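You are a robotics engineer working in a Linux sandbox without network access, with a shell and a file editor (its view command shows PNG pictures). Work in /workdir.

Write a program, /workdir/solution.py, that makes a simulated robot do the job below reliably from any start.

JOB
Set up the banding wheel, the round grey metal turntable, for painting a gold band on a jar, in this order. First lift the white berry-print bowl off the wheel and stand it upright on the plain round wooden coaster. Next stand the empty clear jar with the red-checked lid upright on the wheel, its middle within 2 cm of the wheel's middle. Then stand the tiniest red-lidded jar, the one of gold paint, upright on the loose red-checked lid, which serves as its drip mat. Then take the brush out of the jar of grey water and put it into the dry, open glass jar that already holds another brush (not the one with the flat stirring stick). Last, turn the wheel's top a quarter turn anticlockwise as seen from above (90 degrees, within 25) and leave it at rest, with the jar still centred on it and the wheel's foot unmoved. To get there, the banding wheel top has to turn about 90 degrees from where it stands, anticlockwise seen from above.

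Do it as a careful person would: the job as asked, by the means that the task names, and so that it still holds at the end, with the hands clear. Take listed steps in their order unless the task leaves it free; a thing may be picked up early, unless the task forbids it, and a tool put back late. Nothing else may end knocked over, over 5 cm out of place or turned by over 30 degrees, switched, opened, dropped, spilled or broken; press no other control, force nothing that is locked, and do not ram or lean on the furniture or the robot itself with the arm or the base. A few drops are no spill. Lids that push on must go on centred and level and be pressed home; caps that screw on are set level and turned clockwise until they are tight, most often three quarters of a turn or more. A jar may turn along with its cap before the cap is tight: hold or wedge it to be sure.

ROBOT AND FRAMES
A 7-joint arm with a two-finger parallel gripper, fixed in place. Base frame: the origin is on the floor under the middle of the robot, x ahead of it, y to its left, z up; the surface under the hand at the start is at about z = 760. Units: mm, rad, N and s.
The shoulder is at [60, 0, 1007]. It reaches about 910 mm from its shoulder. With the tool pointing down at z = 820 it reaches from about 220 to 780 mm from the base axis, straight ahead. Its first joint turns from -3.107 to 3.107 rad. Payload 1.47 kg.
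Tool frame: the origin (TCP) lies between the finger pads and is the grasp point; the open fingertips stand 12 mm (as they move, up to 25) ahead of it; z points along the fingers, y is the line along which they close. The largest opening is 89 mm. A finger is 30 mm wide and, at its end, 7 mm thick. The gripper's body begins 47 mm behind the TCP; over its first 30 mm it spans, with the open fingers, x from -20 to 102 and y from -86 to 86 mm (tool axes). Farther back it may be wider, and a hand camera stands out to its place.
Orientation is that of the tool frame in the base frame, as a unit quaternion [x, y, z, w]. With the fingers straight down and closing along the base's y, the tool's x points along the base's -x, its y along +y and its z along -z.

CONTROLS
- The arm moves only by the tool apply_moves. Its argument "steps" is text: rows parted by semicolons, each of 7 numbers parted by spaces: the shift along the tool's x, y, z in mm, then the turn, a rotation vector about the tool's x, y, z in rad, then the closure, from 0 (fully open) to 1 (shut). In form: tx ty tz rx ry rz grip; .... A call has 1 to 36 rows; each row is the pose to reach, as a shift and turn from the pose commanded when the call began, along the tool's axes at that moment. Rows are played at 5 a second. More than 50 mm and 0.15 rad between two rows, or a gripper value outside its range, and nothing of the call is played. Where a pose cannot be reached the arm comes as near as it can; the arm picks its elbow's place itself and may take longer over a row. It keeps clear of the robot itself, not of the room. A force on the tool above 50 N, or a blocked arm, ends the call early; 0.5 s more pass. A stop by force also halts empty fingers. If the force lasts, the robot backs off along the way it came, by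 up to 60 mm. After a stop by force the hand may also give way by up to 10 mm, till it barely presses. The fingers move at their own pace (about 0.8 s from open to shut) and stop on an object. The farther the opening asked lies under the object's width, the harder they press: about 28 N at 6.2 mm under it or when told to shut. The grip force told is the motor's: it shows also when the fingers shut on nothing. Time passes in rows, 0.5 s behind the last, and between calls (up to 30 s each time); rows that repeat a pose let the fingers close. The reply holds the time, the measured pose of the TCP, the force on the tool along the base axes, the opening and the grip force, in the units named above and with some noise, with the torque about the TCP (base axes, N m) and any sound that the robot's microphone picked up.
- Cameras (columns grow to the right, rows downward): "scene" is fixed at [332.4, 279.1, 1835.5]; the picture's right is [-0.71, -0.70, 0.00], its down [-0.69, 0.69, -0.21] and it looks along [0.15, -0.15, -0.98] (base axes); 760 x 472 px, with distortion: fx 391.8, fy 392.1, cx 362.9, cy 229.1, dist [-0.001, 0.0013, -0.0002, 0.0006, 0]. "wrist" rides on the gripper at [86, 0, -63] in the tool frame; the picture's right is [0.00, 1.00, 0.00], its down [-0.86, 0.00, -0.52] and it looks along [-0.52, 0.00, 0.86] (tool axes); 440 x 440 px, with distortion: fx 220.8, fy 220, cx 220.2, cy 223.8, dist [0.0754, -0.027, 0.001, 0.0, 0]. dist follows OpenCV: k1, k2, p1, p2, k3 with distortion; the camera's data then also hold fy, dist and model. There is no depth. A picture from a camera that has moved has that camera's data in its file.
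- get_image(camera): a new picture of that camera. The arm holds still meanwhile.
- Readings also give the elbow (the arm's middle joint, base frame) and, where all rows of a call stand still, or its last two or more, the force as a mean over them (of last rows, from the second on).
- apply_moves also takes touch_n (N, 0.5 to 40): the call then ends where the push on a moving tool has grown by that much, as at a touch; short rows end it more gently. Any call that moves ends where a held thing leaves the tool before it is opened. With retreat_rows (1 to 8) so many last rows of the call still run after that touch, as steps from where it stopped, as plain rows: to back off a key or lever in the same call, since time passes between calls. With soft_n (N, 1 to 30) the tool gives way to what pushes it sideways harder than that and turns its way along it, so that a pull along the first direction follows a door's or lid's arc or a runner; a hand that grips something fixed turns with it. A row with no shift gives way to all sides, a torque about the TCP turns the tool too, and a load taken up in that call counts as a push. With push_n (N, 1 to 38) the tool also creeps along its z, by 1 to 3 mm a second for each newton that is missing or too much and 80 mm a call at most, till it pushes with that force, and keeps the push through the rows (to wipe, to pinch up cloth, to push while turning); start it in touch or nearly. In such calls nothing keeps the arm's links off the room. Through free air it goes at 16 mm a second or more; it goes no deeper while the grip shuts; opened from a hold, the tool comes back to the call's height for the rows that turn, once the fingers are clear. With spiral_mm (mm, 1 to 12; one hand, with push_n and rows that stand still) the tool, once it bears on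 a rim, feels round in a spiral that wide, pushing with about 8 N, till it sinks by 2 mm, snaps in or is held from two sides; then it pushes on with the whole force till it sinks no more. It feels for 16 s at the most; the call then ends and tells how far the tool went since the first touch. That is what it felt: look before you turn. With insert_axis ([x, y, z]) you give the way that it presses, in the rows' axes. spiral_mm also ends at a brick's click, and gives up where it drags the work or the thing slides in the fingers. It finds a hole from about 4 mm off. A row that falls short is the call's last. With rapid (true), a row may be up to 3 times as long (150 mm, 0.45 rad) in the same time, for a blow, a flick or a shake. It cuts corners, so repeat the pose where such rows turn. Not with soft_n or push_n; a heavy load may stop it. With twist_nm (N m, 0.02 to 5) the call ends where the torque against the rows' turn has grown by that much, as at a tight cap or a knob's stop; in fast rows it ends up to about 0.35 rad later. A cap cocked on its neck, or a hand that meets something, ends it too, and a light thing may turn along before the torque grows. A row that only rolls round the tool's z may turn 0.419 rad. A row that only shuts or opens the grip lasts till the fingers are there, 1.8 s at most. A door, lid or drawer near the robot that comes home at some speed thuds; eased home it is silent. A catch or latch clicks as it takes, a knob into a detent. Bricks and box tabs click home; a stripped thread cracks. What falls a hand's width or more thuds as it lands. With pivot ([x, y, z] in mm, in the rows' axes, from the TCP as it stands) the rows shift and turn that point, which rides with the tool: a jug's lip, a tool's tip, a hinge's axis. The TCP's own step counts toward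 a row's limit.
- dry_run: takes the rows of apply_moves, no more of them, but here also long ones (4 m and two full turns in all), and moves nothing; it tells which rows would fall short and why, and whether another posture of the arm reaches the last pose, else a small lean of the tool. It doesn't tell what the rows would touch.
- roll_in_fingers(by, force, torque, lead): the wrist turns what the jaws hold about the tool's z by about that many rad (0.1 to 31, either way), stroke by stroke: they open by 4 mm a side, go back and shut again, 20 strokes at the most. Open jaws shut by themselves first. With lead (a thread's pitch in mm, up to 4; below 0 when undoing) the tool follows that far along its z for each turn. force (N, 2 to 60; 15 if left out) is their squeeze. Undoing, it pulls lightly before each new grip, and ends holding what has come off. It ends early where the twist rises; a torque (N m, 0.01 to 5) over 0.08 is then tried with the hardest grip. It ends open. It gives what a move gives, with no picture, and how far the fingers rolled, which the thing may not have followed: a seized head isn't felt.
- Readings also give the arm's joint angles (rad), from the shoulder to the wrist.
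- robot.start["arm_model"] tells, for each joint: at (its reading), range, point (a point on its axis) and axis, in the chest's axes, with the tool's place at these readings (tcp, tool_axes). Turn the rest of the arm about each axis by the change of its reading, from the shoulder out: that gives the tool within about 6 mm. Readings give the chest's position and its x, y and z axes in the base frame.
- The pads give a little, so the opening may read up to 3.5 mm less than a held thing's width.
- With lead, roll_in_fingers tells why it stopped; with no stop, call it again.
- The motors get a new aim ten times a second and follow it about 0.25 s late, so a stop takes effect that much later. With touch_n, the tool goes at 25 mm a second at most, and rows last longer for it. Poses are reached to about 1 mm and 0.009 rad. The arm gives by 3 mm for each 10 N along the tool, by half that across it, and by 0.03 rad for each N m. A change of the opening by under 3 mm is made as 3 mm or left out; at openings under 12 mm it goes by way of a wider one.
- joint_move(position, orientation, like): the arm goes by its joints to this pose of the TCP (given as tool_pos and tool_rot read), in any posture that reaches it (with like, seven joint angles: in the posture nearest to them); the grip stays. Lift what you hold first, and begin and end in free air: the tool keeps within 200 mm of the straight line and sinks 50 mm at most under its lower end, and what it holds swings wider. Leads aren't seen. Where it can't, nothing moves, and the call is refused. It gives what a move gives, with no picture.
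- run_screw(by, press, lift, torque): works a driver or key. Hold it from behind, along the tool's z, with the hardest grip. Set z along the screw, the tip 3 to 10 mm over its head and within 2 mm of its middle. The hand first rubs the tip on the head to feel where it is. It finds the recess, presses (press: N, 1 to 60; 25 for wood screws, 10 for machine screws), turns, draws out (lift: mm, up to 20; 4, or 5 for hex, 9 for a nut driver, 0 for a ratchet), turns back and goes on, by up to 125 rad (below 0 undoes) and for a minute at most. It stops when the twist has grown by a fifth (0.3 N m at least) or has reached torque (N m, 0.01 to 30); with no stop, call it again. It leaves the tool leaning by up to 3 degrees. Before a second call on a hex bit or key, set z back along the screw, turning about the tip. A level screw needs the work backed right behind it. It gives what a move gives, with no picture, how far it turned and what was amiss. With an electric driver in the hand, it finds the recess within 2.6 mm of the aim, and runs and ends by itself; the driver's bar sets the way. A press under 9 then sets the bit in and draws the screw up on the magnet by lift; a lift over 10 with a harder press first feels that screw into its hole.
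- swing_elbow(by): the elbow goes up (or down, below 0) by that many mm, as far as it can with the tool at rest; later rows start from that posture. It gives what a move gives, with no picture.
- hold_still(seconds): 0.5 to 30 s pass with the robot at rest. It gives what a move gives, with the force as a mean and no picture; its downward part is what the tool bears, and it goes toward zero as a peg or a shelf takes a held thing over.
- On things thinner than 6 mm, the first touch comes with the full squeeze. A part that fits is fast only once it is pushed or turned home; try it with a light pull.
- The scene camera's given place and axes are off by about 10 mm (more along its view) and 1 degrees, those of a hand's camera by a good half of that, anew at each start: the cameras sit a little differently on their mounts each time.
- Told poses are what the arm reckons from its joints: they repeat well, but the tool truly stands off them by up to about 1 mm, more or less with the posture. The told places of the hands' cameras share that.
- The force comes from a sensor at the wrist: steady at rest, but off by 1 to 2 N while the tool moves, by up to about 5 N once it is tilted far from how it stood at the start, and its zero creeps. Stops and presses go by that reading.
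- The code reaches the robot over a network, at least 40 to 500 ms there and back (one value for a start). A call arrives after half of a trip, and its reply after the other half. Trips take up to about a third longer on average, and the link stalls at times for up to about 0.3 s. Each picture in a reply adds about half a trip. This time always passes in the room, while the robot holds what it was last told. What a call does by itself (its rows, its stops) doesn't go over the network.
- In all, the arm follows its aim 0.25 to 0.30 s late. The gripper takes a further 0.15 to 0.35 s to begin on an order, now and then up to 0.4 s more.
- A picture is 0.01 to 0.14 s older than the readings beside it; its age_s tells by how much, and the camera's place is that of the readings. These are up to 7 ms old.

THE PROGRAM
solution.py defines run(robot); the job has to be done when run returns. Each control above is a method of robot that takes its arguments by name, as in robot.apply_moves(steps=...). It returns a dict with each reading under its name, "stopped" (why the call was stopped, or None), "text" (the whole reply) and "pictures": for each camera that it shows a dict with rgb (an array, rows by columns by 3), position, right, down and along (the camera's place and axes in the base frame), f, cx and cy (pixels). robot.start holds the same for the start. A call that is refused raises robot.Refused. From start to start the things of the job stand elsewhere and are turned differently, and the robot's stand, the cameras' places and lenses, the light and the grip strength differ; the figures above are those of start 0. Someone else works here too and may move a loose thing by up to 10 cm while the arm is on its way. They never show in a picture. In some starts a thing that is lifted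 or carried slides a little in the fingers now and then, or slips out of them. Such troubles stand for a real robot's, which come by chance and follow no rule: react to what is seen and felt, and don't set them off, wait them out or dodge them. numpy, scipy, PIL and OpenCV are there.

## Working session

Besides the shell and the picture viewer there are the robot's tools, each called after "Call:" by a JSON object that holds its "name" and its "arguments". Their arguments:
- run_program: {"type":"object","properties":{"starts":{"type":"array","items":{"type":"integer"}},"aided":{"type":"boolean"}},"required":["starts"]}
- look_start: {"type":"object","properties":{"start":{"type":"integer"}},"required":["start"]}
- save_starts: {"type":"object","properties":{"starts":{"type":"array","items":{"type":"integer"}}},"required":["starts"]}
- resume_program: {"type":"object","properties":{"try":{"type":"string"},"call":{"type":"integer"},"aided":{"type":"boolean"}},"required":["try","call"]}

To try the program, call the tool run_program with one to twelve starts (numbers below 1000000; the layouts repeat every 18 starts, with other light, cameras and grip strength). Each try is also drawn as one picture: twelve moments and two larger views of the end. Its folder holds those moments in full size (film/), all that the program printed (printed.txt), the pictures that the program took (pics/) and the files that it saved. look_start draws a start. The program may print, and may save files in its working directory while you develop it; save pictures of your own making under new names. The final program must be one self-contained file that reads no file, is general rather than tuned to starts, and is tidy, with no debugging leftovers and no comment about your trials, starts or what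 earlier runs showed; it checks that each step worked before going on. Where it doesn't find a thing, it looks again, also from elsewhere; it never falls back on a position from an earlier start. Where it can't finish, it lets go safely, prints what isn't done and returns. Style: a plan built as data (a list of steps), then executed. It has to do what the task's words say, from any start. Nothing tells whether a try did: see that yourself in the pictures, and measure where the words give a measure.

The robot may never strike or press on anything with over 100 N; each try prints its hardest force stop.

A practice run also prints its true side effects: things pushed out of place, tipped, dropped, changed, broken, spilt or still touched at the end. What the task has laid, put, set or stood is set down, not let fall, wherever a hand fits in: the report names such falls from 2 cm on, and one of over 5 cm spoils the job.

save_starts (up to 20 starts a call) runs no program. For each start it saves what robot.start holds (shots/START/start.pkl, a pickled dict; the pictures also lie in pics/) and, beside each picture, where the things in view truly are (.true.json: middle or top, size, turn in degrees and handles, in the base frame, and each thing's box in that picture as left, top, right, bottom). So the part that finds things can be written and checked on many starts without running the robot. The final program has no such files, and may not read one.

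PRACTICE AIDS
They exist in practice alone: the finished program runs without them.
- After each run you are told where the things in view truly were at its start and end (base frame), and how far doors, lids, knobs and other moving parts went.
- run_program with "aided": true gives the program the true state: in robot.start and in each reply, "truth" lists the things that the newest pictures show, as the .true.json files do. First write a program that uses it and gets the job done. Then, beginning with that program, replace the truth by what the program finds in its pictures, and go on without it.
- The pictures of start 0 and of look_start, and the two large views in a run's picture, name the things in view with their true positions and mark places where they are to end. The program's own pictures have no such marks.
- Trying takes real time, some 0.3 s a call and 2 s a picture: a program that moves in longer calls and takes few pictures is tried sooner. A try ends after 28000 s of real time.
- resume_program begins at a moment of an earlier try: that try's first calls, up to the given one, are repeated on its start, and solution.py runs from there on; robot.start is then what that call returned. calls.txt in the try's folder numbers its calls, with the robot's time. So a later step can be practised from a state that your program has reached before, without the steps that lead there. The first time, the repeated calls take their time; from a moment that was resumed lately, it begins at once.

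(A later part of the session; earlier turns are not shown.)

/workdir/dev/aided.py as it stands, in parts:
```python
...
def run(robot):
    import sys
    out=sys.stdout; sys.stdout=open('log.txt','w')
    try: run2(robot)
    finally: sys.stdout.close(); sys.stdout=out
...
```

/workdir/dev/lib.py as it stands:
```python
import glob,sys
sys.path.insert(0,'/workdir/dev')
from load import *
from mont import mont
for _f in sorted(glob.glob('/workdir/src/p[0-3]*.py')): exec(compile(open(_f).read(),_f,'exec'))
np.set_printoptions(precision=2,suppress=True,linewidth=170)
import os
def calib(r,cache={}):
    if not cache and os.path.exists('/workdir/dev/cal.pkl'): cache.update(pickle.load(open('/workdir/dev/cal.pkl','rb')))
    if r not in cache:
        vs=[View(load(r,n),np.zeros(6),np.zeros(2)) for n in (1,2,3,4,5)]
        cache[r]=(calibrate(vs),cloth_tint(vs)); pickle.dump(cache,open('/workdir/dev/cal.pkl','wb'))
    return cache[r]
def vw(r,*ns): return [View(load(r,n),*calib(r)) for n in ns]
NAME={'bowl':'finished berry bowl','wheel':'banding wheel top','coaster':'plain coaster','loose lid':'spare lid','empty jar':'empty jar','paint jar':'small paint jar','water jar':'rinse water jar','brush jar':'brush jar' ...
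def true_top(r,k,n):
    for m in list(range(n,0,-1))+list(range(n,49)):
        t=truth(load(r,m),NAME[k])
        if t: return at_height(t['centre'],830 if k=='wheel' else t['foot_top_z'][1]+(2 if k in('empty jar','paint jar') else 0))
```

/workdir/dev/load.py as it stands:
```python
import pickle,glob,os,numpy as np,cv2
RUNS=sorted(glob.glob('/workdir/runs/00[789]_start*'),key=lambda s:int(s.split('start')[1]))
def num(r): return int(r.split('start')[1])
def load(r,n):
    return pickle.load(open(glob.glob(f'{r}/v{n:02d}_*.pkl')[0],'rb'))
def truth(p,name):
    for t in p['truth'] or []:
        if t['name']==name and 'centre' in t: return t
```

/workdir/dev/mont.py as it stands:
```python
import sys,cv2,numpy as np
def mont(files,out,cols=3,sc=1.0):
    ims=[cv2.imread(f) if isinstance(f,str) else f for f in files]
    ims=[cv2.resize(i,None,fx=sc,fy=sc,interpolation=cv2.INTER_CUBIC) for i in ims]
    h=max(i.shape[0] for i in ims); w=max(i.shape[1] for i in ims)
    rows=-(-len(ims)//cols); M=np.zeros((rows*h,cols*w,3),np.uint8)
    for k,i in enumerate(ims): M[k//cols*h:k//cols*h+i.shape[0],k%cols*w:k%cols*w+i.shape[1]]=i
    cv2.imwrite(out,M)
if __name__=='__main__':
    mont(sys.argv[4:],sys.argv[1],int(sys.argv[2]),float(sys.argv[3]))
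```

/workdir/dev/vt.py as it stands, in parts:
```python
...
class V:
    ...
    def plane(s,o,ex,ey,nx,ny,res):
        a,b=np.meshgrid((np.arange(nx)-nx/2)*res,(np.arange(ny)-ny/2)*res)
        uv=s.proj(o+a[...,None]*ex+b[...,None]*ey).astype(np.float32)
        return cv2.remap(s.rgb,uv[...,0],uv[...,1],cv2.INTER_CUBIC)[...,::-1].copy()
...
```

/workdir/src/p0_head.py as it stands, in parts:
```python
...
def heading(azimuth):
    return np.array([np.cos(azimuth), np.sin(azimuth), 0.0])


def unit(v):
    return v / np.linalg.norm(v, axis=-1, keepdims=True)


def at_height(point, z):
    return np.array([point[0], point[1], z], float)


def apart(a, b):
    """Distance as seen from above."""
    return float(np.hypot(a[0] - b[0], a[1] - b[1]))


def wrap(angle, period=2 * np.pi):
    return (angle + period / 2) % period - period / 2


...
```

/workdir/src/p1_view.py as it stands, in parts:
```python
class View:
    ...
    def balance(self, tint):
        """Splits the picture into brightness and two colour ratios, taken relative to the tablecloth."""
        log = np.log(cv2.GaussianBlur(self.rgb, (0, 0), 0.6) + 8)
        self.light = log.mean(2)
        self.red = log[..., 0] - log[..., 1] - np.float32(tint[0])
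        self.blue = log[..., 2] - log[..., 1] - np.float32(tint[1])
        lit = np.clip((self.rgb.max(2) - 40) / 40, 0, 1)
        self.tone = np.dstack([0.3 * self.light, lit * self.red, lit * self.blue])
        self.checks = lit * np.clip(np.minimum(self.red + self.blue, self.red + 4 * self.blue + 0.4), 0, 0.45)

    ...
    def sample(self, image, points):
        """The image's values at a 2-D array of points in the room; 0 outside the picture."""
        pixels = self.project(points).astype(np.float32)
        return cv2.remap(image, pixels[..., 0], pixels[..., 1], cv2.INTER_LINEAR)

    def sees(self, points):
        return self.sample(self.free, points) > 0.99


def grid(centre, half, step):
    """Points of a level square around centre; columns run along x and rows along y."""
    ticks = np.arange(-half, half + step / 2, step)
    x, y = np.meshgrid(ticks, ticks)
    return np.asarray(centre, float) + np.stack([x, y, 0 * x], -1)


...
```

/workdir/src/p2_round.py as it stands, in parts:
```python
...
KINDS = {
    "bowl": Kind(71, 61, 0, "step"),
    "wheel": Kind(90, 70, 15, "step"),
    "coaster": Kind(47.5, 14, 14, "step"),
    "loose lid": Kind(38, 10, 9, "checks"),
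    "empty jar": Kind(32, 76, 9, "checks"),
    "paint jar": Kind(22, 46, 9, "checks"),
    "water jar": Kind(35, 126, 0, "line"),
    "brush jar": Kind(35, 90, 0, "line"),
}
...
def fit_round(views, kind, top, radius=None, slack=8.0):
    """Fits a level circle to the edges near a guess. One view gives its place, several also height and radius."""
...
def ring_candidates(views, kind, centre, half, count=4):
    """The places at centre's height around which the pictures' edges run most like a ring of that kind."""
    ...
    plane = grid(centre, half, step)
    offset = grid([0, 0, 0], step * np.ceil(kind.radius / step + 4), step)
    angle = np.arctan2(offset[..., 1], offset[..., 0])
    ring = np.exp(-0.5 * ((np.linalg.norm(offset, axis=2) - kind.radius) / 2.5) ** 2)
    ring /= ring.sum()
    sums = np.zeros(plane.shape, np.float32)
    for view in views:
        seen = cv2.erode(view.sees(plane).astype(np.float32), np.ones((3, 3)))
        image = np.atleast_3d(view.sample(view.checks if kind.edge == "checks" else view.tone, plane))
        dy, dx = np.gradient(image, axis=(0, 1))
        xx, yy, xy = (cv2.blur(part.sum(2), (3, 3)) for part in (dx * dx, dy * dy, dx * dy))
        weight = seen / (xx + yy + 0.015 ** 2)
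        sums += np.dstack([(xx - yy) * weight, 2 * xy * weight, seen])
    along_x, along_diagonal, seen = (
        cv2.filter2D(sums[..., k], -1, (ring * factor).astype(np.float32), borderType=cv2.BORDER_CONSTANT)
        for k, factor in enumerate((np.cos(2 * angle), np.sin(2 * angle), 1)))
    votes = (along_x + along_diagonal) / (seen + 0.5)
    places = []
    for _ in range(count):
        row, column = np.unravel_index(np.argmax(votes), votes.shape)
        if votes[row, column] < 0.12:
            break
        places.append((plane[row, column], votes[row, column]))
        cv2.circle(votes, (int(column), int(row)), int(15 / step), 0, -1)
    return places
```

```bash
cd /workdir; sed -i 's/Kind(71, 61/Kind(72.2, 60/; s/Kind(35, 126/Kind(32.6, 126/; s/Kind(35, 90/Kind(33.7, 90/; s/Kind(32, 76/Kind(32.2, 75/' src/p2_round.py; cat > dev/t_cand.py <<'E'
from lib import *
import time
for k in KINDS:
    rows=[]; t=time.time()
    for r in RUNS[::2]:
        T=true_top(r,k,1); vs=vw(r,1,2,3,4,5)
        c=ring_candidates(vs,KINDS[k],[550,100,T[2]],560)
        good=[v for p,v in c if apart(p,T)<8]; bad=[(v,p) for p,v in c if apart(p,T)>=8]
        rows.append(f"{good[0] if good else 0:.2f}/{bad[0][0] if bad else 0:.2f}")
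    print(k,' '.join(rows),bad[:1],round((time.time()-t)/13,2))
E
cd dev; python3 t_cand.py
```

```text
bowl 0.52/0.33 0.51/0.32 0.51/0.32 0.51/0.33 0.47/0.32 0.52/0.33 0.49/0.33 0.52/0.32 0.51/0.33 0.52/0.31 0.52/0.34 0.49/0.30 0.49/0.31 [(np.float32(0.31034222), array([548., 414., 890.]))] 0.37
wheel 0.44/0.38 0.45/0.37 0.42/0.37 0.48/0.35 0.34/0.38 0.42/0.41 0.40/0.39 0.43/0.38 0.41/0.39 0.45/0.38 0.48/0.37 0.43/0.34 0.42/0.35 [(np.float32(0.35360965), array([616., 412., 830.]))] 0.38
coaster 0.72/0.40 0.74/0.40 0.72/0.39 0.72/0.38 0.61/0.40 0.63/0.39 0.75/0.38 0.72/0.40 0.74/0.39 0.74/0.41 0.74/0.38 0.73/0.42 0.65/0.39 [(np.float32(0.39200163), array([698., 166., 774.]))] 0.38
loose lid 0.60/0.29 0.59/0.24 0.62/0.30 0.52/0.29 0.61/0.25 0.60/0.27 0.53/0.25 0.56/0.25 0.55/0.23 0.57/0.24 0.58/0.25 0.59/0.27 0.58/0.24 [(np.float32(0.23585586), array([ 784., -198.,  770.]))] 0.29
empty jar 0.46/0.35 0.50/0.35 0.52/0.35 0.52/0.39 0.58/0.38 0.55/0.34 0.55/0.36 0.54/0.36 0.53/0.35 0.54/0.35 0.55/0.34 0.54/0.37 0.56/0.38 [(np.float32(0.37761888), array([ 738., -314.,  845.]))] 0.27
paint jar 0.54/0.32 0.59/0.32 0.58/0.32 0.55/0.32 0.64/0.27 0.60/0.28 0.60/0.29 0.60/0.31 0.59/0.30 0.61/0.31 0.59/0.30 0.59/0.33 0.62/0.29 [(np.float32(0.28840262), array([ 756., -150.,  816.]))] 0.26
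water jar 0.41/0.41 0.40/0.40 0.36/0.43 0.37/0.42 0.31/0.37 0.39/0.57 0.38/0.43 0.37/0.43 0.41/0.42 0.41/0.57 0.37/0.42 0.35/0.57 0.36/0.58 [(np.float32(0.57951266), array([418., 490., 886.]))] 0.37
brush jar 0.39/0.36 0.41/0.39 0.36/0.37 0.34/0.37 0.00/0.46 0.38/0.41 0.38/0.40 0.35/0.40 0.40/0.37 0.41/0.40 0.35/0.40 0.33/0.40 0.35/0.42 [(np.float32(0.42329827), array([ 752., -146.,  850.]))] 0.36
```

```bash
cd /workdir; cat > dev/t_hcol.py <<'E'
from lib import *
def axis(t):
    return np.array(t['centre'],float), heading(rad(t['yaw']))*np.cos(rad(t['tilt']))+UP*np.sin(rad(t['tilt']))
def tt(r,name,n):
    for m in list(range(n,0,-1)):
        t=truth(load(r,m),name)
        if t: return t
if __name__=='__main__':
  for r in RUNS[::2]:
    out=[]
    for name in ('25 mm flat brush','20 mm flat brush'):
        c,d=axis(tt(r,name,38)); P=(c+np.arange(10,80,2)[:,None]*d)[None]
        vals=[]
        for v in vw(r,35,36,37,38):
            s=v.sees(P)[0]; vals.append(np.c_[v.sample(v.red,P)[0],v.sample(v.blue,P)[0],v.sample(v.light,P)[0]][s])
        vals=np.concatenate(vals); out.append(np.percentile(vals,(5,50,95),axis=0).T.ravel())
    print(num(r),*out)
E
cd dev; python3 t_hcol.py
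```

```text
1 [ 0.11  0.13  0.19 -0.31 -0.24 -0.2   5.1   5.46  5.49] [ 0.11  0.14  0.18 -0.35 -0.32 -0.27  5.39  5.43  5.46]
3 [ 0.13  0.17  0.19 -0.32 -0.26 -0.21  4.95  5.25  5.34] [ 0.16  0.18  0.21 -0.34 -0.3  -0.26  5.25  5.29  5.34]
5 [ 0.14  0.16  0.19 -0.32 -0.24 -0.21  4.85  5.23  5.3 ] [ 0.16  0.18  0.2  -0.32 -0.28 -0.24  5.2   5.23  5.27]
7 [ 0.16  0.18  0.2  -0.3  -0.27 -0.23  5.24  5.35  5.4 ] [ 0.16  0.21  0.24 -0.35 -0.32 -0.28  5.29  5.33  5.39]
10 [ 0.14  0.17  0.2  -0.31 -0.26 -0.22  4.94  5.23  5.37] [ 0.17  0.18  0.21 -0.33 -0.29 -0.25  5.2   5.31  5.34]
12 [ 0.18  0.19  0.21 -0.34 -0.28 -0.25  4.87  5.26  5.37] [ 0.21  0.23  0.25 -0.37 -0.34 -0.29  5.21  5.26  5.32]
14 [ 0.15  0.18  0.2  -0.32 -0.26 -0.22  4.99  5.3   5.39] [ 0.19  0.21  0.23 -0.36 -0.32 -0.28  5.2   5.28  5.34]
16 [ 0.13  0.18  0.19 -0.32 -0.27 -0.22  4.98  5.32  5.43] [ 0.15  0.19  0.21 -0.32 -0.29 -0.26  5.34  5.37  5.4 ]
18 [ 0.15  0.18  0.2  -0.33 -0.27 -0.23  4.94  5.29  5.43] [ 0.18  0.19  0.21 -0.33 -0.3  -0.27  5.27  5.33  5.38]
20 [ 0.14  0.17  0.19 -0.32 -0.27 -0.22  5.    5.26  5.44] [ 0.18  0.19  0.21 -0.35 -0.31 -0.27  5.25  5.31  5.36]
22 [ 0.15  0.19  0.2  -0.3  -0.27 -0.22  5.23  5.31  5.43] [ 0.18  0.21  0.23 -0.34 -0.31 -0.27  5.3   5.35  5.39]
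24 [ 0.14  0.16  0.19 -0.32 -0.25 -0.21  4.92  5.32  5.4 ] [ 0.15  0.17  0.18 -0.32 -0.28 -0.24  5.29  5.34  5.39]
26 [ 0.17  0.19  0.21 -0.33 -0.27 -0.24  4.98  5.3   5.33] [ 0.2   0.22  0.23 -0.35 -0.32 -0.28  5.27  5.33  5.38]
```

```bash
cd /workdir; python3 - <<'E'
s=open('src/p1_view.py').read()
s=s.replace('''        self.checks = lit''','''        self.wood = lit * np.clip(np.min([self.red - 0.04, -self.blue - 0.09, 0.4 - self.red, self.blue + 0.6], 0)
                                  / 0.07, 0, 1)
        self.lines = cv2.morphologyEx(self.light, cv2.MORPH_BLACKHAT, np.ones((5, 5)))
        self.checks = lit''')
open('src/p1_view.py','w').write(s)
s=open('src/p2_round.py').read()
s=s.replace('''        image = np.atleast_3d(view.sample(view.checks if kind.edge == "checks" else view.tone, plane))
''','''        image = {"step": view.tone, "checks": view.checks, "line": 0.15 * view.lines}[kind.edge]
        image = np.atleast_3d(view.sample(image, plane))
''').replace("places.append((plane[row, column], votes[row, column]))","places.append((plane[row, column], votes[row, column])) #DEV")
open('src/p2_round.py','w').write(s)
E
cat > src/p3_brush.py <<'E'
@dataclass
class Handle:
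    """A brush standing in a jar: where its axis passes the rim's level, and its direction upward."""
    point: np.ndarray
    axis: np.ndarray

    def at(self, z):
        return self.point + self.axis * (z - self.point[2]) / self.axis[2]


def handles_in(views, jar):
    """The wooden handles that rise out of a jar: straight runs of points that look like wood from every side."""
    step = 2.5
    layers = np.arange(-20, 135, step)
    space = (grid(jar.top, 115, step) + layers[:, None, None, None] * UP).reshape(len(layers), -1, 3)
    wood, seen_by = np.ones(space.shape[:2], np.float32), 0
    for view in views:
        seen = view.sees(space)
        wood = np.where(seen, np.minimum(wood, view.sample(view.wood, space)), wood)
        seen_by = seen_by + seen
    points = space[(wood > 0.5) & (seen_by >= 3)]

    def near(handle, within):
        return np.linalg.norm(np.cross(points - handle.point, handle.axis), axis=1) < within

    def line(point, axis):
        handle = Handle(point, unit(axis) * np.sign(axis[2]))
        return Handle(handle.at(jar.top[2]), handle.axis)

    def in_jar(handle):
        return (handle.axis[2] > 0.7 and apart(handle.point, jar.top) < jar.radius + 3
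                and apart(handle.at(TABLE + 5), jar.top) < jar.radius + 12)

    chance = np.random.default_rng(0)
    handles = []
    while len(points) > 100 and len(handles) < 3:
        pairs = points[chance.integers(len(points), size=(600, 2))]
        tries = [line(a, b - a) for a, b in pairs if abs(b[2] - a[2]) > 25]
        tries = [handle for handle in tries if in_jar(handle)]
        if not tries:
            break
        handle = max(tries, key=lambda tried: near(tried, 5).sum())
        for _ in range(4):
            core = points[near(handle, 9)]
            slope, middle = np.polyfit(core[:, 2] - jar.top[2], core, 1)
            handle = line(middle, slope)
        if near(handle, 5).sum() < 150 or len(np.unique(core[:, 2])) * step < 65 or not in_jar(handle):
            break
        handles.append(handle); handle.n=near(handle,5).sum(); handle.zr=(core[:,2].min(),core[:,2].max()) #DEV
        points = points[~near(handle, 12)]
    return handles


E
cat > dev/t_hand.py <<'E'
from lib import *
from t_hcol import axis,tt
import time
for ns in ((35,36,37,38),(35,36,38),(1,3,35)):
  for k,name in (('water jar','25 mm flat brush'),('brush jar','20 mm flat brush')):
    E=[];t=time.time()
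    for r in RUNS:
        vs=vw(r,*ns); jar=fit_round(vs,KINDS[k],true_top(r,k,35)); hs=handles_in(vs,jar)
        c,d=axis(tt(r,name,38)); T=Handle(c,d)
        if len(hs)!=1: print(num(r),k,[(h.point-jar.top,h.axis,h.n,h.zr) for h in hs])
        if hs: h=hs[0]; E.append(np.r_[(h.at(930)-T.at(930))[:2],(h.at(850)-T.at(850))[:2],np.degrees(np.arccos(h.axis@d)),h.n,h.zr])
    E=np.array(E); print(ns,k,E.mean(0),E.std(0),abs(E).max(0)[:5],round((time.time()-t)/26,2))
E
cd dev; python3 t_hand.py; python3 t_cand.py | tail -2
```

```text
(35, 36, 37, 38) water jar [ -0.46   0.22   1.    -0.48   1.05 577.58 865.38 979.23] [ 0.92  1.02  1.18  1.12  0.44 15.44  0.58  1.73] [2.65 2.6  3.14 3.11 1.97] 0.3
1 brush jar [(array([ 14.  , -25.19,   0.  ]), array([ 0.22, -0.46,  0.86]), np.int64(682), (np.float64(829.3611679362132), np.float64(956.8611679362132))), (array([  1.48, -10.63,   0.  ]), array([ 0.22, -0.46,  0.86]), np.int64(334), (np.float64(836.8611679362132), np.float64(959.3611679362132)))]
3 brush jar [(array([ 14.61, -26.19,   0.  ]), array([ 0.19, -0.42,  0.89]), np.int64(686), (np.float64(828.9703131472589), np.float64(958.9703131472589))), (array([  2.45, -11.63,   0.  ]), array([ 0.19, -0.43,  0.88]), np.int64(322), (np.float64(833.9703131472589), np.float64(958.9703131472589)))]
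4 brush jar [(array([ 13.66, -24.95,   0.  ]), array([ 0.21, -0.46,  0.86]), np.int64(709), (np.float64(827.7821625715021), np.float64(955.2821625715021))), (array([  1.12, -10.62,   0.  ]), array([ 0.22, -0.46,  0.86]), np.int64(398), (np.float64(835.2821625715021), np.float64(960.2821625715021)))]
6 brush jar [(array([ 13.94, -25.44,   0.  ]), array([ 0.2 , -0.44,  0.88]), np.int64(697), (np.float64(828.5813932071039), np.float64(958.5813932071039))), (array([  1.5 , -11.19,   0.  ]), array([ 0.21, -0.44,  0.87]), np.int64(298), (np.float64(836.0813932071039), np.float64(958.5813932071039)))]
7 brush jar [(array([ 13.04, -24.24,   0.  ]), array([ 0.23, -0.48,  0.85]), np.int64(715), (np.float64(828.2897686063836), np.float64(955.7897686063836))), (array([ 0.38, -9.9 ,  0.  ]), array([ 0.23, -0.47,  0.85]), np.int64(412), (np.float64(838.2897686063836), np.float64(958.2897686063836)))]
8 brush jar [(array([ 13.75, -25.09,   0.  ]), array([ 0.23, -0.47,  0.85]), np.int64(687), (np.float64(828.2928704339956), np.float64(955.7928704339956))), (array([  1.21, -10.63,   0.  ]), array([ 0.23, -0.47,  0.85]), np.int64(359), (np.float64(835.7928704339956), np.float64(958.2928704339956)))]
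11 brush jar [(array([ 14.15, -25.45,   0.  ]), array([ 0.2 , -0.44,  0.87]), np.int64(693), (np.float64(829.452040615246), np.float64(959.452040615246))), (array([  1.65, -11.6 ,   0.  ]), array([ 0.21, -0.45,  0.87]), np.int64(288), (np.float64(836.952040615246), np.float64(959.452040615246)))]
12 brush jar [(array([ 13.88, -25.08,   0.  ]), array([ 0.21, -0.45,  0.87]), np.int64(713), (np.float64(829.5703998292695), np.float64(959.5703998292695))), (array([  1.39, -10.62,   0.  ]), array([ 0.22, -0.46,  0.86]), np.int64(352), (np.float64(837.0703998292695), np.float64(959.5703998292695)))]
13 brush jar [(array([ 14.07, -25.25,   0.  ]), array([ 0.21, -0.45,  0.87]), np.int64(712), (np.float64(829.2458358117814), np.float64(959.2458358117814))), (array([  1.24, -10.84,   0.  ]), array([ 0.22, -0.46,  0.86]), np.int64(357), (np.float64(836.7458358117814), np.float64(959.2458358117814)))]
14 brush jar [(array([ 12.1 , -23.27,   0.  ]), array([ 0.23, -0.47,  0.85]), np.int64(701), (np.float64(828.8810981883614), np.float64(956.3810981883614))), (array([-0.22, -8.26,  0.  ]), array([ 0.23, -0.47,  0.85]), np.int64(355), (np.float64(841.3810981883614), np.float64(958.8810981883614)))]
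15 brush jar [(array([ 13.11, -23.74,   0.  ]), array([ 0.22, -0.46,  0.86]), np.int64(687), (np.float64(830.0524358894061), np.float64(957.5524358894061))), (array([ 0.46, -9.84,  0.  ]), array([ 0.23, -0.46,  0.86]), np.int64(265), (np.float64(837.5524358894061), np.float64(960.0524358894061)))]
17 brush jar [(array([ 13.44, -25.06,   0.  ]), array([ 0.24, -0.49,  0.84]), np.int64(666), (np.float64(829.1097091095347), np.float64(951.6097091095347))), (array([ 1.37, -9.59,  0.  ]), array([ 0.24, -0.48,  0.84]), np.int64(431), (np.float64(836.6097091095347), np.float64(959.1097091095347)))]
18 brush jar [(array([ 13.74, -24.68,   0.  ]), array([ 0.22, -0.46,  0.86]), np.int64(707), (np.float64(829.971264594455), np.float64(957.471264594455))), (array([  0.98, -10.76,   0.  ]), array([ 0.22, -0.46,  0.86]), np.int64(328), (np.float64(837.471264594455), np.float64(959.971264594455)))]
21 brush jar [(array([ 13.63, -24.93,   0.  ]), array([ 0.21, -0.46,  0.86]), np.int64(685), (np.float64(828.6908044364951), np.float64(956.1908044364951))), (array([  1.1 , -10.52,   0.  ]), array([ 0.22, -0.45,  0.86]), np.int64(333), (np.float64(836.1908044364951), np.float64(961.1908044364951)))]
22 brush jar [(array([ 13.69, -24.67,   0.  ]), array([ 0.22, -0.46,  0.86]), np.int64(716), (np.float64(829.3813052667999), np.float64(959.3813052667999))), (array([  1.06, -10.8 ,   0.  ]), array([ 0.22, -0.46,  0.86]), np.int64(323), (np.float64(836.8813052667999), np.float64(959.3813052667999)))]
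23 brush jar [(array([ 14.26, -25.73,   0.  ]), array([ 0.2 , -0.45,  0.87]), np.int64(683), (np.float64(828.4006199031952), np.float64(955.9006199031952))), (array([  1.91, -11.27,   0.  ]), array([ 0.21, -0.45,  0.87]), np.int64(348), (np.float64(835.9006199031952), np.float64(958.4006199031952)))]
25 brush jar [(array([ 13.82, -24.99,   0.  ]), array([ 0.2 , -0.44,  0.88]), np.int64(706), (np.float64(829.0608477642004), np.float64(959.0608477642004))), (array([  1.23, -11.1 ,   0.  ]), array([ 0.21, -0.44,  0.87]), np.int64(299), (np.float64(836.5608477642004), np.float64(959.0608477642004)))]
26 brush jar [(array([ 12.63, -24.03,   0.  ]), array([ 0.21, -0.44,  0.87]), np.int64(718), (np.float64(829.2857095990694), np.float64(959.2857095990694))), (array([  0.13, -10.12,   0.  ]), array([ 0.21, -0.45,  0.87]), np.int64(313), (np.float64(836.7857095990694), np.float64(959.2857095990694)))]
27 brush jar [(array([ 13.74, -24.81,   0.  ]), array([ 0.22, -0.47,  0.86]), np.int64(707), (np.float64(829.4031109897968), np.float64(956.9031109897968))), (array([  0.82, -10.88,   0.  ]), array([ 0.23, -0.46,  0.86]), np.int64(345), (np.float64(836.9031109897968), np.float64(959.4031109897968)))]
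(35, 36, 37, 38) brush jar [  0.11  -0.41   3.24  -3.55   2.48 695.65 828.97 956.76] [ 2.02  2.59  1.36  1.61  1.53 13.53  0.7   2.32] [4.38 4.68 5.67 6.13 5.66] 0.33
4 water jar []
13 water jar [(array([ 14.24, -19.19,   0.  ]), array([ 0.21, -0.29,  0.94]), np.int64(585), (np.float64(865.2158941278078), np.float64(977.7158941278078))), (array([  9.92, -11.62,   0.  ]), array([-0.05, -0.11,  0.99]), np.int64(227), (np.float64(902.7158941278078), np.float64(990.2158941278078)))]
17 water jar []
21 water jar []
23 water jar []
25 water jar []
(35, 36, 38) water jar [ -2.68   2.21   3.56  -2.55   5.35 542.67 865.35 983.92] [ 4.62  4.38  4.53  3.4   7.72 76.05  0.6   9.36] [14.41 12.06 13.11 11.06 22.9 ] 0.25
1 brush jar [(array([ 14.63, -25.89,   0.  ]), array([ 0.19, -0.43,  0.88]), np.int64(686), (np.float64(829.1445646515464), np.float64(959.1445646515464))), (array([  2.12, -11.71,   0.  ]), array([ 0.2 , -0.44,  0.88]), np.int64(272), (np.float64(834.1445646515464), np.float64(956.6445646515464)))]
3 brush jar [(array([ 13.84, -25.26,   0.  ]), array([ 0.2 , -0.44,  0.87]), np.int64(706), (np.float64(828.7744484778423), np.float64(958.7744484778423))), (array([  1.49, -10.61,   0.  ]), array([ 0.21, -0.45,  0.87]), np.int64(341), (np.float64(836.2744484778423), np.float64(958.7744484778423)))]
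4 brush jar [(array([ 11.6 , -22.82,   0.  ]), array([ 0.22, -0.46,  0.86]), np.int64(718), (np.float64(827.6285525401603), np.float64(957.6285525401603))), (array([-0.8 , -8.69,  0.  ]), array([ 0.22, -0.46,  0.86]), np.int64(321), (np.float64(840.1285525401603), np.float64(960.1285525401603)))]
6 brush jar [(array([ 16.27, -27.78,   0.  ]), array([ 0.18, -0.43,  0.89]), np.int64(687), (np.float64(828.5804286534621), np.float64(956.0804286534621))), (array([  3.42, -13.85,   0.  ]), array([ 0.19, -0.43,  0.88]), np.int64(362), (np.float64(831.0804286534621), np.float64(958.5804286534621)))]
8 brush jar [(array([ 15.05, -26.28,   0.  ]), array([ 0.22, -0.48,  0.85]), np.int64(680), (np.float64(828.2532801568713), np.float64(953.2532801568713))), (array([  2.19, -11.78,   0.  ]), array([ 0.23, -0.47,  0.85]), np.int64(415), (np.float64(835.7532801568713), np.float64(958.2532801568713)))]
11 brush jar [(array([ 13.  , -23.91,   0.  ]), array([ 0.23, -0.48,  0.84]), np.int64(718), (np.float64(829.0963650987258), np.float64(956.5963650987258))), (array([  0.04, -10.07,   0.  ]), array([ 0.24, -0.47,  0.85]), np.int64(363), (np.float64(839.0963650987258), np.float64(959.0963650987258)))]
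12 brush jar [(array([ 14.81, -25.86,   0.  ]), array([ 0.21, -0.46,  0.86]), np.int64(717), (np.float64(829.5883487358082), np.float64(957.0883487358082))), (array([  1.87, -11.55,   0.  ]), array([ 0.22, -0.46,  0.86]), np.int64(401), (np.float64(837.0883487358082), np.float64(959.5883487358082)))]
14 brush jar [(array([ 11.98, -23.15,   0.  ]), array([ 0.23, -0.48,  0.85]), np.int64(705), (np.float64(828.9113626607883), np.float64(956.4113626607883))), (array([-0.27, -8.19,  0.  ]), array([ 0.23, -0.47,  0.85]), np.int64(362), (np.float64(841.4113626607883), np.float64(958.9113626607883)))]
15 brush jar [(array([ 13.89, -24.52,   0.  ]), array([ 0.23, -0.48,  0.85]), np.int64(692), (np.float64(830.0860486372673), np.float64(955.0860486372673))), (array([  0.98, -10.36,   0.  ]), array([ 0.24, -0.47,  0.85]), np.int64(352), (np.float64(837.5860486372673), np.float64(960.0860486372673)))]
16 brush jar [(array([ 14.17, -25.27,   0.  ]), array([ 0.23, -0.48,  0.85]), np.int64(712), (np.float64(829.0076800218479), np.float64(954.0076800218479))), (array([  1.27, -11.09,   0.  ]), array([ 0.23, -0.47,  0.85]), np.int64(436), (np.float64(836.5076800218479), np.float64(959.0076800218479)))]
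17 brush jar [(array([ 12.45, -23.79,   0.  ]), array([ 0.21, -0.45,  0.87]), np.int64(693), (np.float64(828.6480452633987), np.float64(958.6480452633987))), (array([ 0.43, -8.83,  0.  ]), array([ 0.21, -0.46,  0.86]), np.int64(322), (np.float64(838.6480452633987), np.float64(958.6480452633987)))]
18 brush jar [(array([ 13.39, -24.15,   0.  ]), array([ 0.23, -0.48,  0.85]), np.int64(709), (np.float64(829.8794515286321), np.float64(957.3794515286321))), (array([  0.35, -10.38,   0.  ]), array([ 0.24, -0.47,  0.85]), np.int64(360), (np.float64(837.3794515286321), np.float64(959.8794515286321)))]
21 brush jar [(array([ 13.94, -25.12,   0.  ]), array([ 0.21, -0.46,  0.86]), np.int64(696), (np.float64(828.4056428890862), np.float64(955.9056428890862))), (array([  1.18, -10.59,   0.  ]), array([ 0.22, -0.46,  0.86]), np.int64(359), (np.float64(835.9056428890862), np.float64(960.9056428890862)))]
22 brush jar [(array([ 13.77, -24.7 ,   0.  ]), array([ 0.24, -0.48,  0.84]), np.int64(736), (np.float64(829.5245389556752), np.float64(954.5245389556752))), (array([  0.87, -10.51,   0.  ]), array([ 0.24, -0.47,  0.85]), np.int64(393), (np.float64(837.0245389556752), np.float64(959.5245389556752)))]
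23 brush jar [(array([ 12.72, -23.93,   0.  ]), array([ 0.22, -0.46,  0.86]), np.int64(699), (np.float64(828.751986330401), np.float64(956.251986330401))), (array([ 0.34, -9.64,  0.  ]), array([ 0.22, -0.46,  0.86]), np.int64(301), (np.float64(836.251986330401), np.float64(958.751986330401)))]
25 brush jar [(array([ 15.01, -25.94,   0.  ]), array([ 0.18, -0.42,  0.89]), np.int64(701), (np.float64(829.236487106933), np.float64(959.236487106933))), (array([  2.12, -12.29,   0.  ]), array([ 0.2 , -0.42,  0.88]), np.int64(301), (np.float64(834.236487106933), np.float64(959.236487106933)))]
26 brush jar [(array([ 15.6 , -26.55,   0.  ]), array([ 0.24, -0.5 ,  0.83]), np.int64(712), (np.float64(829.4122240099645), np.float64(951.9122240099645))), (array([  2.12, -12.03,   0.  ]), array([ 0.25, -0.48,  0.84]), np.int64(528), (np.float64(836.9122240099645), np.float64(961.9122240099645)))]
(35, 36, 38) brush jar [  0.69  -1.13   3.38  -3.38   2.29 703.96 828.9  956.01] [ 2.22  2.93  1.75  1.78  1.67 12.74  0.78  1.98] [5.09 7.04 8.09 6.82 5.97] 0.27
7 water jar [(array([ 17.55, -20.31,   0.  ]), array([ 0.18, -0.28,  0.94]), np.int64(464), (np.float64(864.1782107305872), np.float64(954.1782107305872))), (array([-1.73, -9.39,  0.  ]), array([-0.2 ,  0.05,  0.98]), np.int64(198), (np.float64(864.1782107305872), np.float64(961.6782107305872)))]
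22 water jar [(array([ 18.14, -20.55,   0.  ]), array([ 0.14, -0.27,  0.95]), np.int64(497), (np.float64(865.0084006661086), np.float64(962.5084006661086))), (array([  2.4 , -13.61,   0.  ]), array([ 0.16, -0.28,  0.95]), np.int64(228), (np.float64(865.0084006661086), np.float64(965.0084006661086)))]
23 water jar [(array([ 16.39, -19.74,   0.  ]), array([ 0.17, -0.3 ,  0.94]), np.int64(485), (np.float64(864.3420767159455), np.float64(961.8420767159455))), (array([ -0.42, -15.53,   0.  ]), array([ 0.18, -0.24,  0.95]), np.int64(161), (np.float64(864.3420767159455), np.float64(964.3420767159455)))]
27 water jar [(array([ 16.76, -19.27,   0.  ]), array([ 0.16, -0.3 ,  0.94]), np.int64(456), (np.float64(865.9673937661217), np.float64(955.9673937661217))), (array([ -0.06, -15.42,   0.  ]), array([ 0.12, -0.26,  0.96]), np.int64(183), (np.float64(865.9673937661217), np.float64(943.4673937661217)))]
(1, 3, 35) water jar [ -1.22   0.37   2.52  -0.58   2.76 495.5  865.6  961.57] [ 3.05  1.41  3.98  1.92  3.52 47.49  0.92  8.31] [12.99  3.87 13.23  5.67 18.87] 0.26
1 brush jar [(array([ 10.85, -22.23,   0.  ]), array([ 0.24, -0.48,  0.84]), np.int64(596), (np.float64(828.8287891902269), np.float64(931.3287891902269))), (array([ -4.51, -12.94,   0.  ]), array([ 0.25, -0.48,  0.84]), np.int64(262), (np.float64(838.8287891902269), np.float64(938.8287891902269)))]
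2 brush jar [(array([ 14.53, -24.01,   0.  ]), array([ 0.21, -0.48,  0.85]), np.int64(597), (np.float64(829.6387284461908), np.float64(934.6387284461908))), (array([ -0.99, -14.55,   0.  ]), array([ 0.22, -0.47,  0.86]), np.int64(343), (np.float64(834.6387284461908), np.float64(942.1387284461908)))]
3 brush jar [(array([ 12.61, -23.15,   0.  ]), array([ 0.25, -0.49,  0.84]), np.int64(677), (np.float64(830.7930189769892), np.float64(945.7930189769892))), (array([ -2.97, -13.44,   0.  ]), array([ 0.25, -0.48,  0.84]), np.int64(396), (np.float64(838.2930189769892), np.float64(953.2930189769892)))]
5 brush jar [(array([ 13.62, -23.61,   0.  ]), array([ 0.2 , -0.47,  0.86]), np.int64(561), (np.float64(827.401049794381), np.float64(924.901049794381))), (array([ -1.94, -14.46,   0.  ]), array([ 0.22, -0.46,  0.86]), np.int64(267), (np.float64(832.401049794381), np.float64(932.401049794381)))]
6 brush jar [(array([ 12.29, -22.76,   0.  ]), array([ 0.23, -0.48,  0.85]), np.int64(605), (np.float64(829.7533511528899), np.float64(937.2533511528899))), (array([ -3.36, -13.17,   0.  ]), array([ 0.23, -0.47,  0.85]), np.int64(319), (np.float64(837.2533511528899), np.float64(944.7533511528899)))]
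7 brush jar [(array([ 14.02, -24.35,   0.  ]), array([ 0.25, -0.49,  0.83]), np.int64(508), (np.float64(828.0725722578057), np.float64(918.0725722578057))), (array([ -1.54, -13.21,   0.  ]), array([ 0.25, -0.47,  0.84]), np.int64(368), (np.float64(835.5725722578057), np.float64(928.0725722578057)))]
8 brush jar [(array([ 14.03, -23.92,   0.  ]), array([ 0.24, -0.49,  0.84]), np.int64(626), (np.float64(828.0415239029238), np.float64(935.5415239029238))), (array([ -1.24, -14.51,   0.  ]), array([ 0.23, -0.47,  0.85]), np.int64(371), (np.float64(835.5415239029238), np.float64(945.5415239029238)))]
11 brush jar [(array([ 11.91, -22.43,   0.  ]), array([ 0.22, -0.48,  0.85]), np.int64(521), (np.float64(830.3845096193725), np.float64(922.8845096193725))), (array([ -3.78, -13.29,   0.  ]), array([ 0.23, -0.47,  0.85]), np.int64(263), (np.float64(840.3845096193725), np.float64(930.3845096193725)))]
12 brush jar [(array([ 14.54, -23.96,   0.  ]), array([ 0.19, -0.47,  0.86]), np.int64(518), (np.float64(830.3756930350644), np.float64(922.8756930350644))), (array([ -1.13, -14.81,   0.  ]), array([ 0.2 , -0.46,  0.87]), np.int64(295), (np.float64(835.3756930350644), np.float64(930.3756930350644)))]
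13 brush jar [(array([ 12.47, -22.93,   0.  ]), array([ 0.19, -0.47,  0.86]), np.int64(505), (np.float64(830.3420159502317), np.float64(922.8420159502317))), (array([ -3.23, -15.79,   0.  ]), array([ 0.22, -0.45,  0.87]), np.int64(172), (np.float64(837.8420159502317), np.float64(925.3420159502317)))]
15 brush jar [(array([ 13.74, -23.76,   0.  ]), array([ 0.2 , -0.47,  0.86]), np.int64(623), (np.float64(831.1796211354232), np.float64(941.1796211354232))), (array([ -1.51, -14.32,   0.  ]), array([ 0.21, -0.46,  0.86]), np.int64(321), (np.float64(836.1796211354232), np.float64(946.1796211354232)))]
16 brush jar [(array([ 13.84, -23.6 ,   0.  ]), array([ 0.16, -0.45,  0.88]), np.int64(628), (np.float64(829.4738431847993), np.float64(941.9738431847993))), (array([ -1.58, -14.4 ,   0.  ]), array([ 0.17, -0.45,  0.88]), np.int64(264), (np.float64(834.4738431847993), np.float64(944.4738431847993)))]
18 brush jar [(array([ 15.47, -24.41,   0.  ]), array([ 0.17, -0.47,  0.87]), np.int64(518), (np.float64(829.474118736924), np.float64(921.974118736924))), (array([ -0.28, -15.63,   0.  ]), array([ 0.19, -0.45,  0.87]), np.int64(294), (np.float64(834.474118736924), np.float64(926.974118736924)))]
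20 brush jar [(array([ 13.53, -23.81,   0.  ]), array([ 0.2 , -0.46,  0.86]), np.int64(636), (np.float64(830.3396094774523), np.float64(940.3396094774523))), (array([ -1.64, -13.86,   0.  ]), array([ 0.21, -0.46,  0.86]), np.int64(297), (np.float64(835.3396094774523), np.float64(945.3396094774523)))]
21 brush jar [(array([ 16.22, -25.09,   0.  ]), array([ 0.16, -0.46,  0.88]), np.int64(622), (np.float64(829.2702989593431), np.float64(941.7702989593431))), (array([  0.56, -15.92,   0.  ]), array([ 0.18, -0.45,  0.88]), np.int64(319), (np.float64(831.7702989593431), np.float64(946.7702989593431)))]
23 brush jar [(array([ 13.41, -23.39,   0.  ]), array([ 0.16, -0.45,  0.88]), np.int64(596), (np.float64(828.1015274624364), np.float64(935.6015274624364))), (array([ -1.64, -14.14,   0.  ]), array([ 0.18, -0.45,  0.88]), np.int64(230), (np.float64(833.1015274624364), np.float64(940.6015274624364)))]
25 brush jar [(array([ 14.43, -24.41,   0.  ]), array([ 0.19, -0.46,  0.87]), np.int64(537), (np.float64(828.6936811945259), np.float64(923.6936811945259))), (array([ -1.05, -13.51,   0.  ]), array([ 0.2 , -0.45,  0.87]), np.int64(348), (np.float64(833.6936811945259), np.float64(933.6936811945259)))]
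26 brush jar [(array([ 14.17, -23.63,   0.  ]), array([ 0.21, -0.47,  0.86]), np.int64(573), (np.float64(830.2961605934224), np.float64(930.2961605934224))), (array([ -1.76, -14.42,   0.  ]), array([ 0.22, -0.46,  0.86]), np.int64(336), (np.float64(835.2961605934224), np.float64(937.7961605934224)))]
(1, 3, 35) brush jar [ -1.24   0.35   2.81  -1.82   2.81 578.42 829.51 931.63] [ 3.3   2.79  2.42  1.88  1.89 44.89  1.02  7.73] [6.54 6.51 6.54 5.52 6.27] 0.26
water jar 0.39/0.12 0.41/0.16 0.31/0.00 0.34/0.00 0.23/0.14 0.37/0.13 0.36/0.16 0.31/0.00 0.40/0.13 0.44/0.16 0.35/0.00 0.28/0.00 0.33/0.00 [] 0.3
brush jar 0.31/0.16 0.37/0.18 0.24/0.14 0.26/0.16 0.18/0.12 0.29/0.14 0.29/0.14 0.25/0.13 0.33/0.16 0.38/0.18 0.27/0.16 0.22/0.00 0.26/0.13 [(np.float32(0.13292012), array([874.,  36., 850.]))] 0.29
```

```bash
cd /workdir; cat > src/p3_brush.py <<'E'
@dataclass
class Handle:
    """A brush standing in a jar: where its axis passes the rim's level, and its direction upward."""
    point: np.ndarray
    axis: np.ndarray

    def at(self, z):
        return self.point + self.axis * (z - self.point[2]) / self.axis[2]

    def distance(self, points):
        return np.linalg.norm(np.cross(points - self.point, self.axis), axis=-1)

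    def stands_in(self, jar):
        return (self.axis[2] > 0.7 and apart(self.point, jar.top) < jar.radius + 3
                and apart(self.at(TABLE + 5), jar.top) < jar.radius + 12)


def midline(view, handle):
    """Rays through the middle of the wood near the handle, wherever both its edges show."""
    spine = handle.point + np.arange(-12, 100, 4)[:, None] * handle.axis
    offsets = np.arange(-24, 24.1, 0.5)
    strip = spine[:, None] + unit(np.cross(handle.axis, spine - view.place))[:, None] * offsets[:, None]
    middles = []
    for points, wood, seen in zip(strip, view.sample(view.wood, strip) > 0.5, view.sees(strip)):
        bounds = np.flatnonzero(np.diff(np.r_[False, wood | ~seen, False])).reshape(-1, 2)
        runs = [(a, b) for a, b in bounds if a > 0 and b < len(offsets) and 10 < b - a < 50 and seen[a:b].all()]
        if runs:
            a, b = min(runs, key=lambda run: abs(run[0] + run[1] - len(offsets)))
            middles.append(points[a:b].mean(0))
    return unit(np.reshape(middles, (-1, 3)) - view.place)


def fit_handle(views, handle):
    """The line that runs down the middle of the wood in every view; None unless at least two views agree."""
    def line(values):
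        return Handle(at_height(values, handle.point[2]), unit(np.r_[values[2:] / 100, 1]))

    def misses(values):
        tried = line(values)
        return [unit(np.cross(rays, tried.axis)) @ (view.place - tried.point) for view, rays in zip(views, middles)]

    values = guess = np.r_[handle.point[:2], 100 * handle.axis[:2] / handle.axis[2]]
    for scale in (2.0, 0.7):
        middles = [midline(view, line(values)) for view in views]
        values = least_squares(lambda v: np.concatenate(misses(v) + [(v - guess) / 20]), values,
                               loss="cauchy", f_scale=scale).x
    agreeing = sorted(np.sum(abs(miss) < 1.2) for miss in misses(values))
    out = line(values); out.n = agreeing #DEV
    return out if agreeing[-2] >= 12 else None


def handles_in(views, jar):
    """The wooden handles that rise out of a jar: straight runs of points that look like wood from every side."""
    step = 3.0
    layers = np.arange(-15, 115, step)
    space = (grid(jar.top, 105, step) + layers[:, None, None, None] * UP).reshape(len(layers), -1, 3)
    wood, seen_by = np.ones(space.shape[:2], np.float32), 0
    for view in views:
        seen = view.sees(space)
        wood = np.where(seen, np.minimum(wood, view.sample(view.wood, space)), wood)
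        seen_by = seen_by + seen
    points = space[(wood > 0.5) & (seen_by >= 3)]
    chance = np.random.default_rng(0)
    handles = []
    for _ in range(4):
        pairs = points[chance.integers(len(points), size=(800, 2))] if len(points) else []
        guesses = [Handle(Handle(a, b - a).at(jar.top[2]), unit(b - a)) for a, b in pairs if b[2] - a[2] > 25]
        guesses = [guess for guess in guesses if guess.stands_in(jar)]
        guess = max(guesses, key=lambda tried: np.sum(tried.distance(points) < 5), default=None)
        if guess is None or len(np.unique(points[guess.distance(points) < 5, 2])) * step < 60:
            break
        points = points[guess.distance(points) > 10]
        handle = fit_handle(views, guess)
        if handle and handle.stands_in(jar) and all(other.distance(handle.point + 60 * handle.axis) > 8
                                                    for other in handles):
            handles.append(handle)
    return handles


def paint_marks(views, wheel):
    """The dabs of paint on the wheel's top, unrolled: one row for each radius, one column for each degree."""
    angles = rad(np.arange(360))
    ring = wheel.top + np.arange(40, wheel.radius - 6)[:, None, None] * np.c_[np.cos(angles), np.sin(angles), 0 * angles]
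    marks = []
    for view in views:
        yellow = view.sample(-view.blue, ring)
        yellow -= np.median(yellow)
        thin = cv2.morphologyEx(yellow, cv2.MORPH_TOPHAT, np.ones((9, 1)))
        marks.append(np.clip(np.minimum(yellow, thin) - 0.06, 0, 0.15) * view.sees(ring))
    return cv2.GaussianBlur(np.mean(marks, 0), (0, 0), 1)


def turn_between(before, after):
    """How far the marks have gone anticlockwise; None if the two patterns don't clearly match."""
    before, after = (marks - marks.mean(1, keepdims=True) for marks in (before, after))
    match = np.array([np.sum(np.roll(before, shift, 1) * after) for shift in range(360)])
    match /= np.linalg.norm(before) * np.linalg.norm(after) + 1e-9
    best = int(np.argmax(match))
    rival = np.roll(match, -best)[30:-30].max()
    turn_between.last = (match[best], rival) #DEV
    return wrap(rad(best)) if match[best] > 0.3 and rival < 0.8 * match[best] else None


E
cat > dev/t_hand.py <<'E'
from lib import *
from t_hcol import axis,tt
import time
for ns in ((35,36,37,38),(1,3,35)):
  for k,name in (('water jar','25 mm flat brush'),('brush jar','20 mm flat brush')):
    E=[];t=time.time(); cnt=[]
    for r in RUNS:
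        vs=vw(r,*ns); jar=fit_round(vs,KINDS[k],true_top(r,k,35)); hs=handles_in(vs,jar)
        c,d=axis(tt(r,name,38)); T=Handle(c,d); cnt.append(len(hs))
        if hs: h=hs[0]; E.append(np.r_[(h.at(930)-T.at(930))[:2],(h.at(850)-T.at(850))[:2],np.degrees(np.arccos(h.axis@d)),h.n])
    E=np.array(E); print(ns,k,''.join(map(str,cnt)),E.mean(0),E.std(0)[:5],abs(E).max(0)[:5],round((time.time()-t)/26,2))
for a,b in ((16,47),(46,47),(16,25)):
  out=[]
  for r in RUNS:
    m=[]
    for n in (a,b):
        vs=vw(r,n); m.append(paint_marks(vs,fit_round(vs,KINDS['wheel'],true_top(r,'wheel',n))))
    ang=turn_between(*m); T=truth(load(r,b),'banding wheel top')['now']-truth(load(r,a),'banding wheel top')['now']
    out.append(f"{'-' if ang is None else round(np.degrees(ang)-T)}({turn_between.last[0]:.2f},{turn_between.last[1]:.2f})")
  print(a,b,*out)
E
cd dev; python3 t_hand.py
```

```text
(35, 36, 37, 38) water jar 11111111111111111111111111 [-0.09 -0.   -0.    0.14  0.26  9.5  13.69 25.04 26.73] [0.91 1.05 1.04 1.06 0.16] [2.38 2.34 2.64 2.58 0.64] 0.21
(35, 36, 37, 38) brush jar 11111111111111111111111111 [ 1.14 -1.47  1.97 -1.97  0.56 26.12 27.19 27.77 28.  ] [1.04 1.09 1.03 0.99 0.31] [2.9  3.52 4.03 3.97 1.26] 0.27
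(1, 3, 35) water jar 11111111111111111111111111 [ 0.2   0.11  0.86 -0.2   0.84 12.73 25.12 26.77] [1.67 1.22 1.82 1.25 0.34] [3.51 2.6  4.59 3.02 1.3 ] 0.18
(1, 3, 35) brush jar 11111111111111111111111111 [ 0.42 -0.67  0.63 -0.25  0.56 24.27 26.38 27.96] [1.45 1.46 1.78 1.67 0.37] [3.13 3.15 3.4  3.37 2.03] 0.22
16 47 2(0.62,0.10) 1(0.65,0.14) 1(0.58,0.12) 2(0.73,0.08) 2(0.67,0.11) 2(0.67,0.10) 1(0.69,0.10) 5(0.67,0.08) 2(0.54,0.12) 1(0.66,0.14) 0(0.70,0.12) 1(0.65,0.14) 1(0.65,0.12) 2(0.59,0.10) 1(0.66,0.10) 1(0.60,0.11) 0(0.66,0.12) 3(0.54,0.11) 1(0.59,0.11) 2(0.64,0.10) 1(0.73,0.09) 2(0.64,0.10) 3(0.63,0.09) 1(0.69,0.09) 1(0.76,0.09) 1(0.75,0.11)
46 47 11(0.55,0.12) 2(0.62,0.14) 2(0.50,0.16) 2(0.70,0.10) 2(0.68,0.13) 2(0.60,0.12) 1(0.67,0.11) 12(0.58,0.12) 10(0.48,0.05) 2(0.65,0.14) 1(0.72,0.12) 2(0.62,0.15) 3(0.49,0.14) 11(0.49,0.17) 9(0.57,0.12) 13(0.46,0.16) 1(0.67,0.12) 15(0.45,0.18) 1(0.54,0.13) 2(0.50,0.14) 2(0.73,0.10) 10(0.55,0.14) 11(0.52,0.14) 2(0.64,0.11) 2(0.72,0.09) 2(0.68,0.10)
16 25 0(0.68,0.15) 0(0.84,0.08) 0(0.80,0.11) 0(0.83,0.08) -1(0.82,0.08) 0(0.84,0.08) 0(0.83,0.07) -1(0.77,0.10) 0(0.80,0.07) -1(0.83,0.09) 0(0.82,0.08) 0(0.77,0.10) -1(0.80,0.11) 0(0.82,0.12) 0(0.79,0.10) 0(0.76,0.13) -1(0.86,0.08) 0(0.74,0.15) -(0.00,0.00) 0(0.81,0.10) 0(0.83,0.08) 0(0.78,0.12) 0(0.75,0.11) -1(0.83,0.08) 0(0.88,0.05) 0(0.88,0.08)
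```

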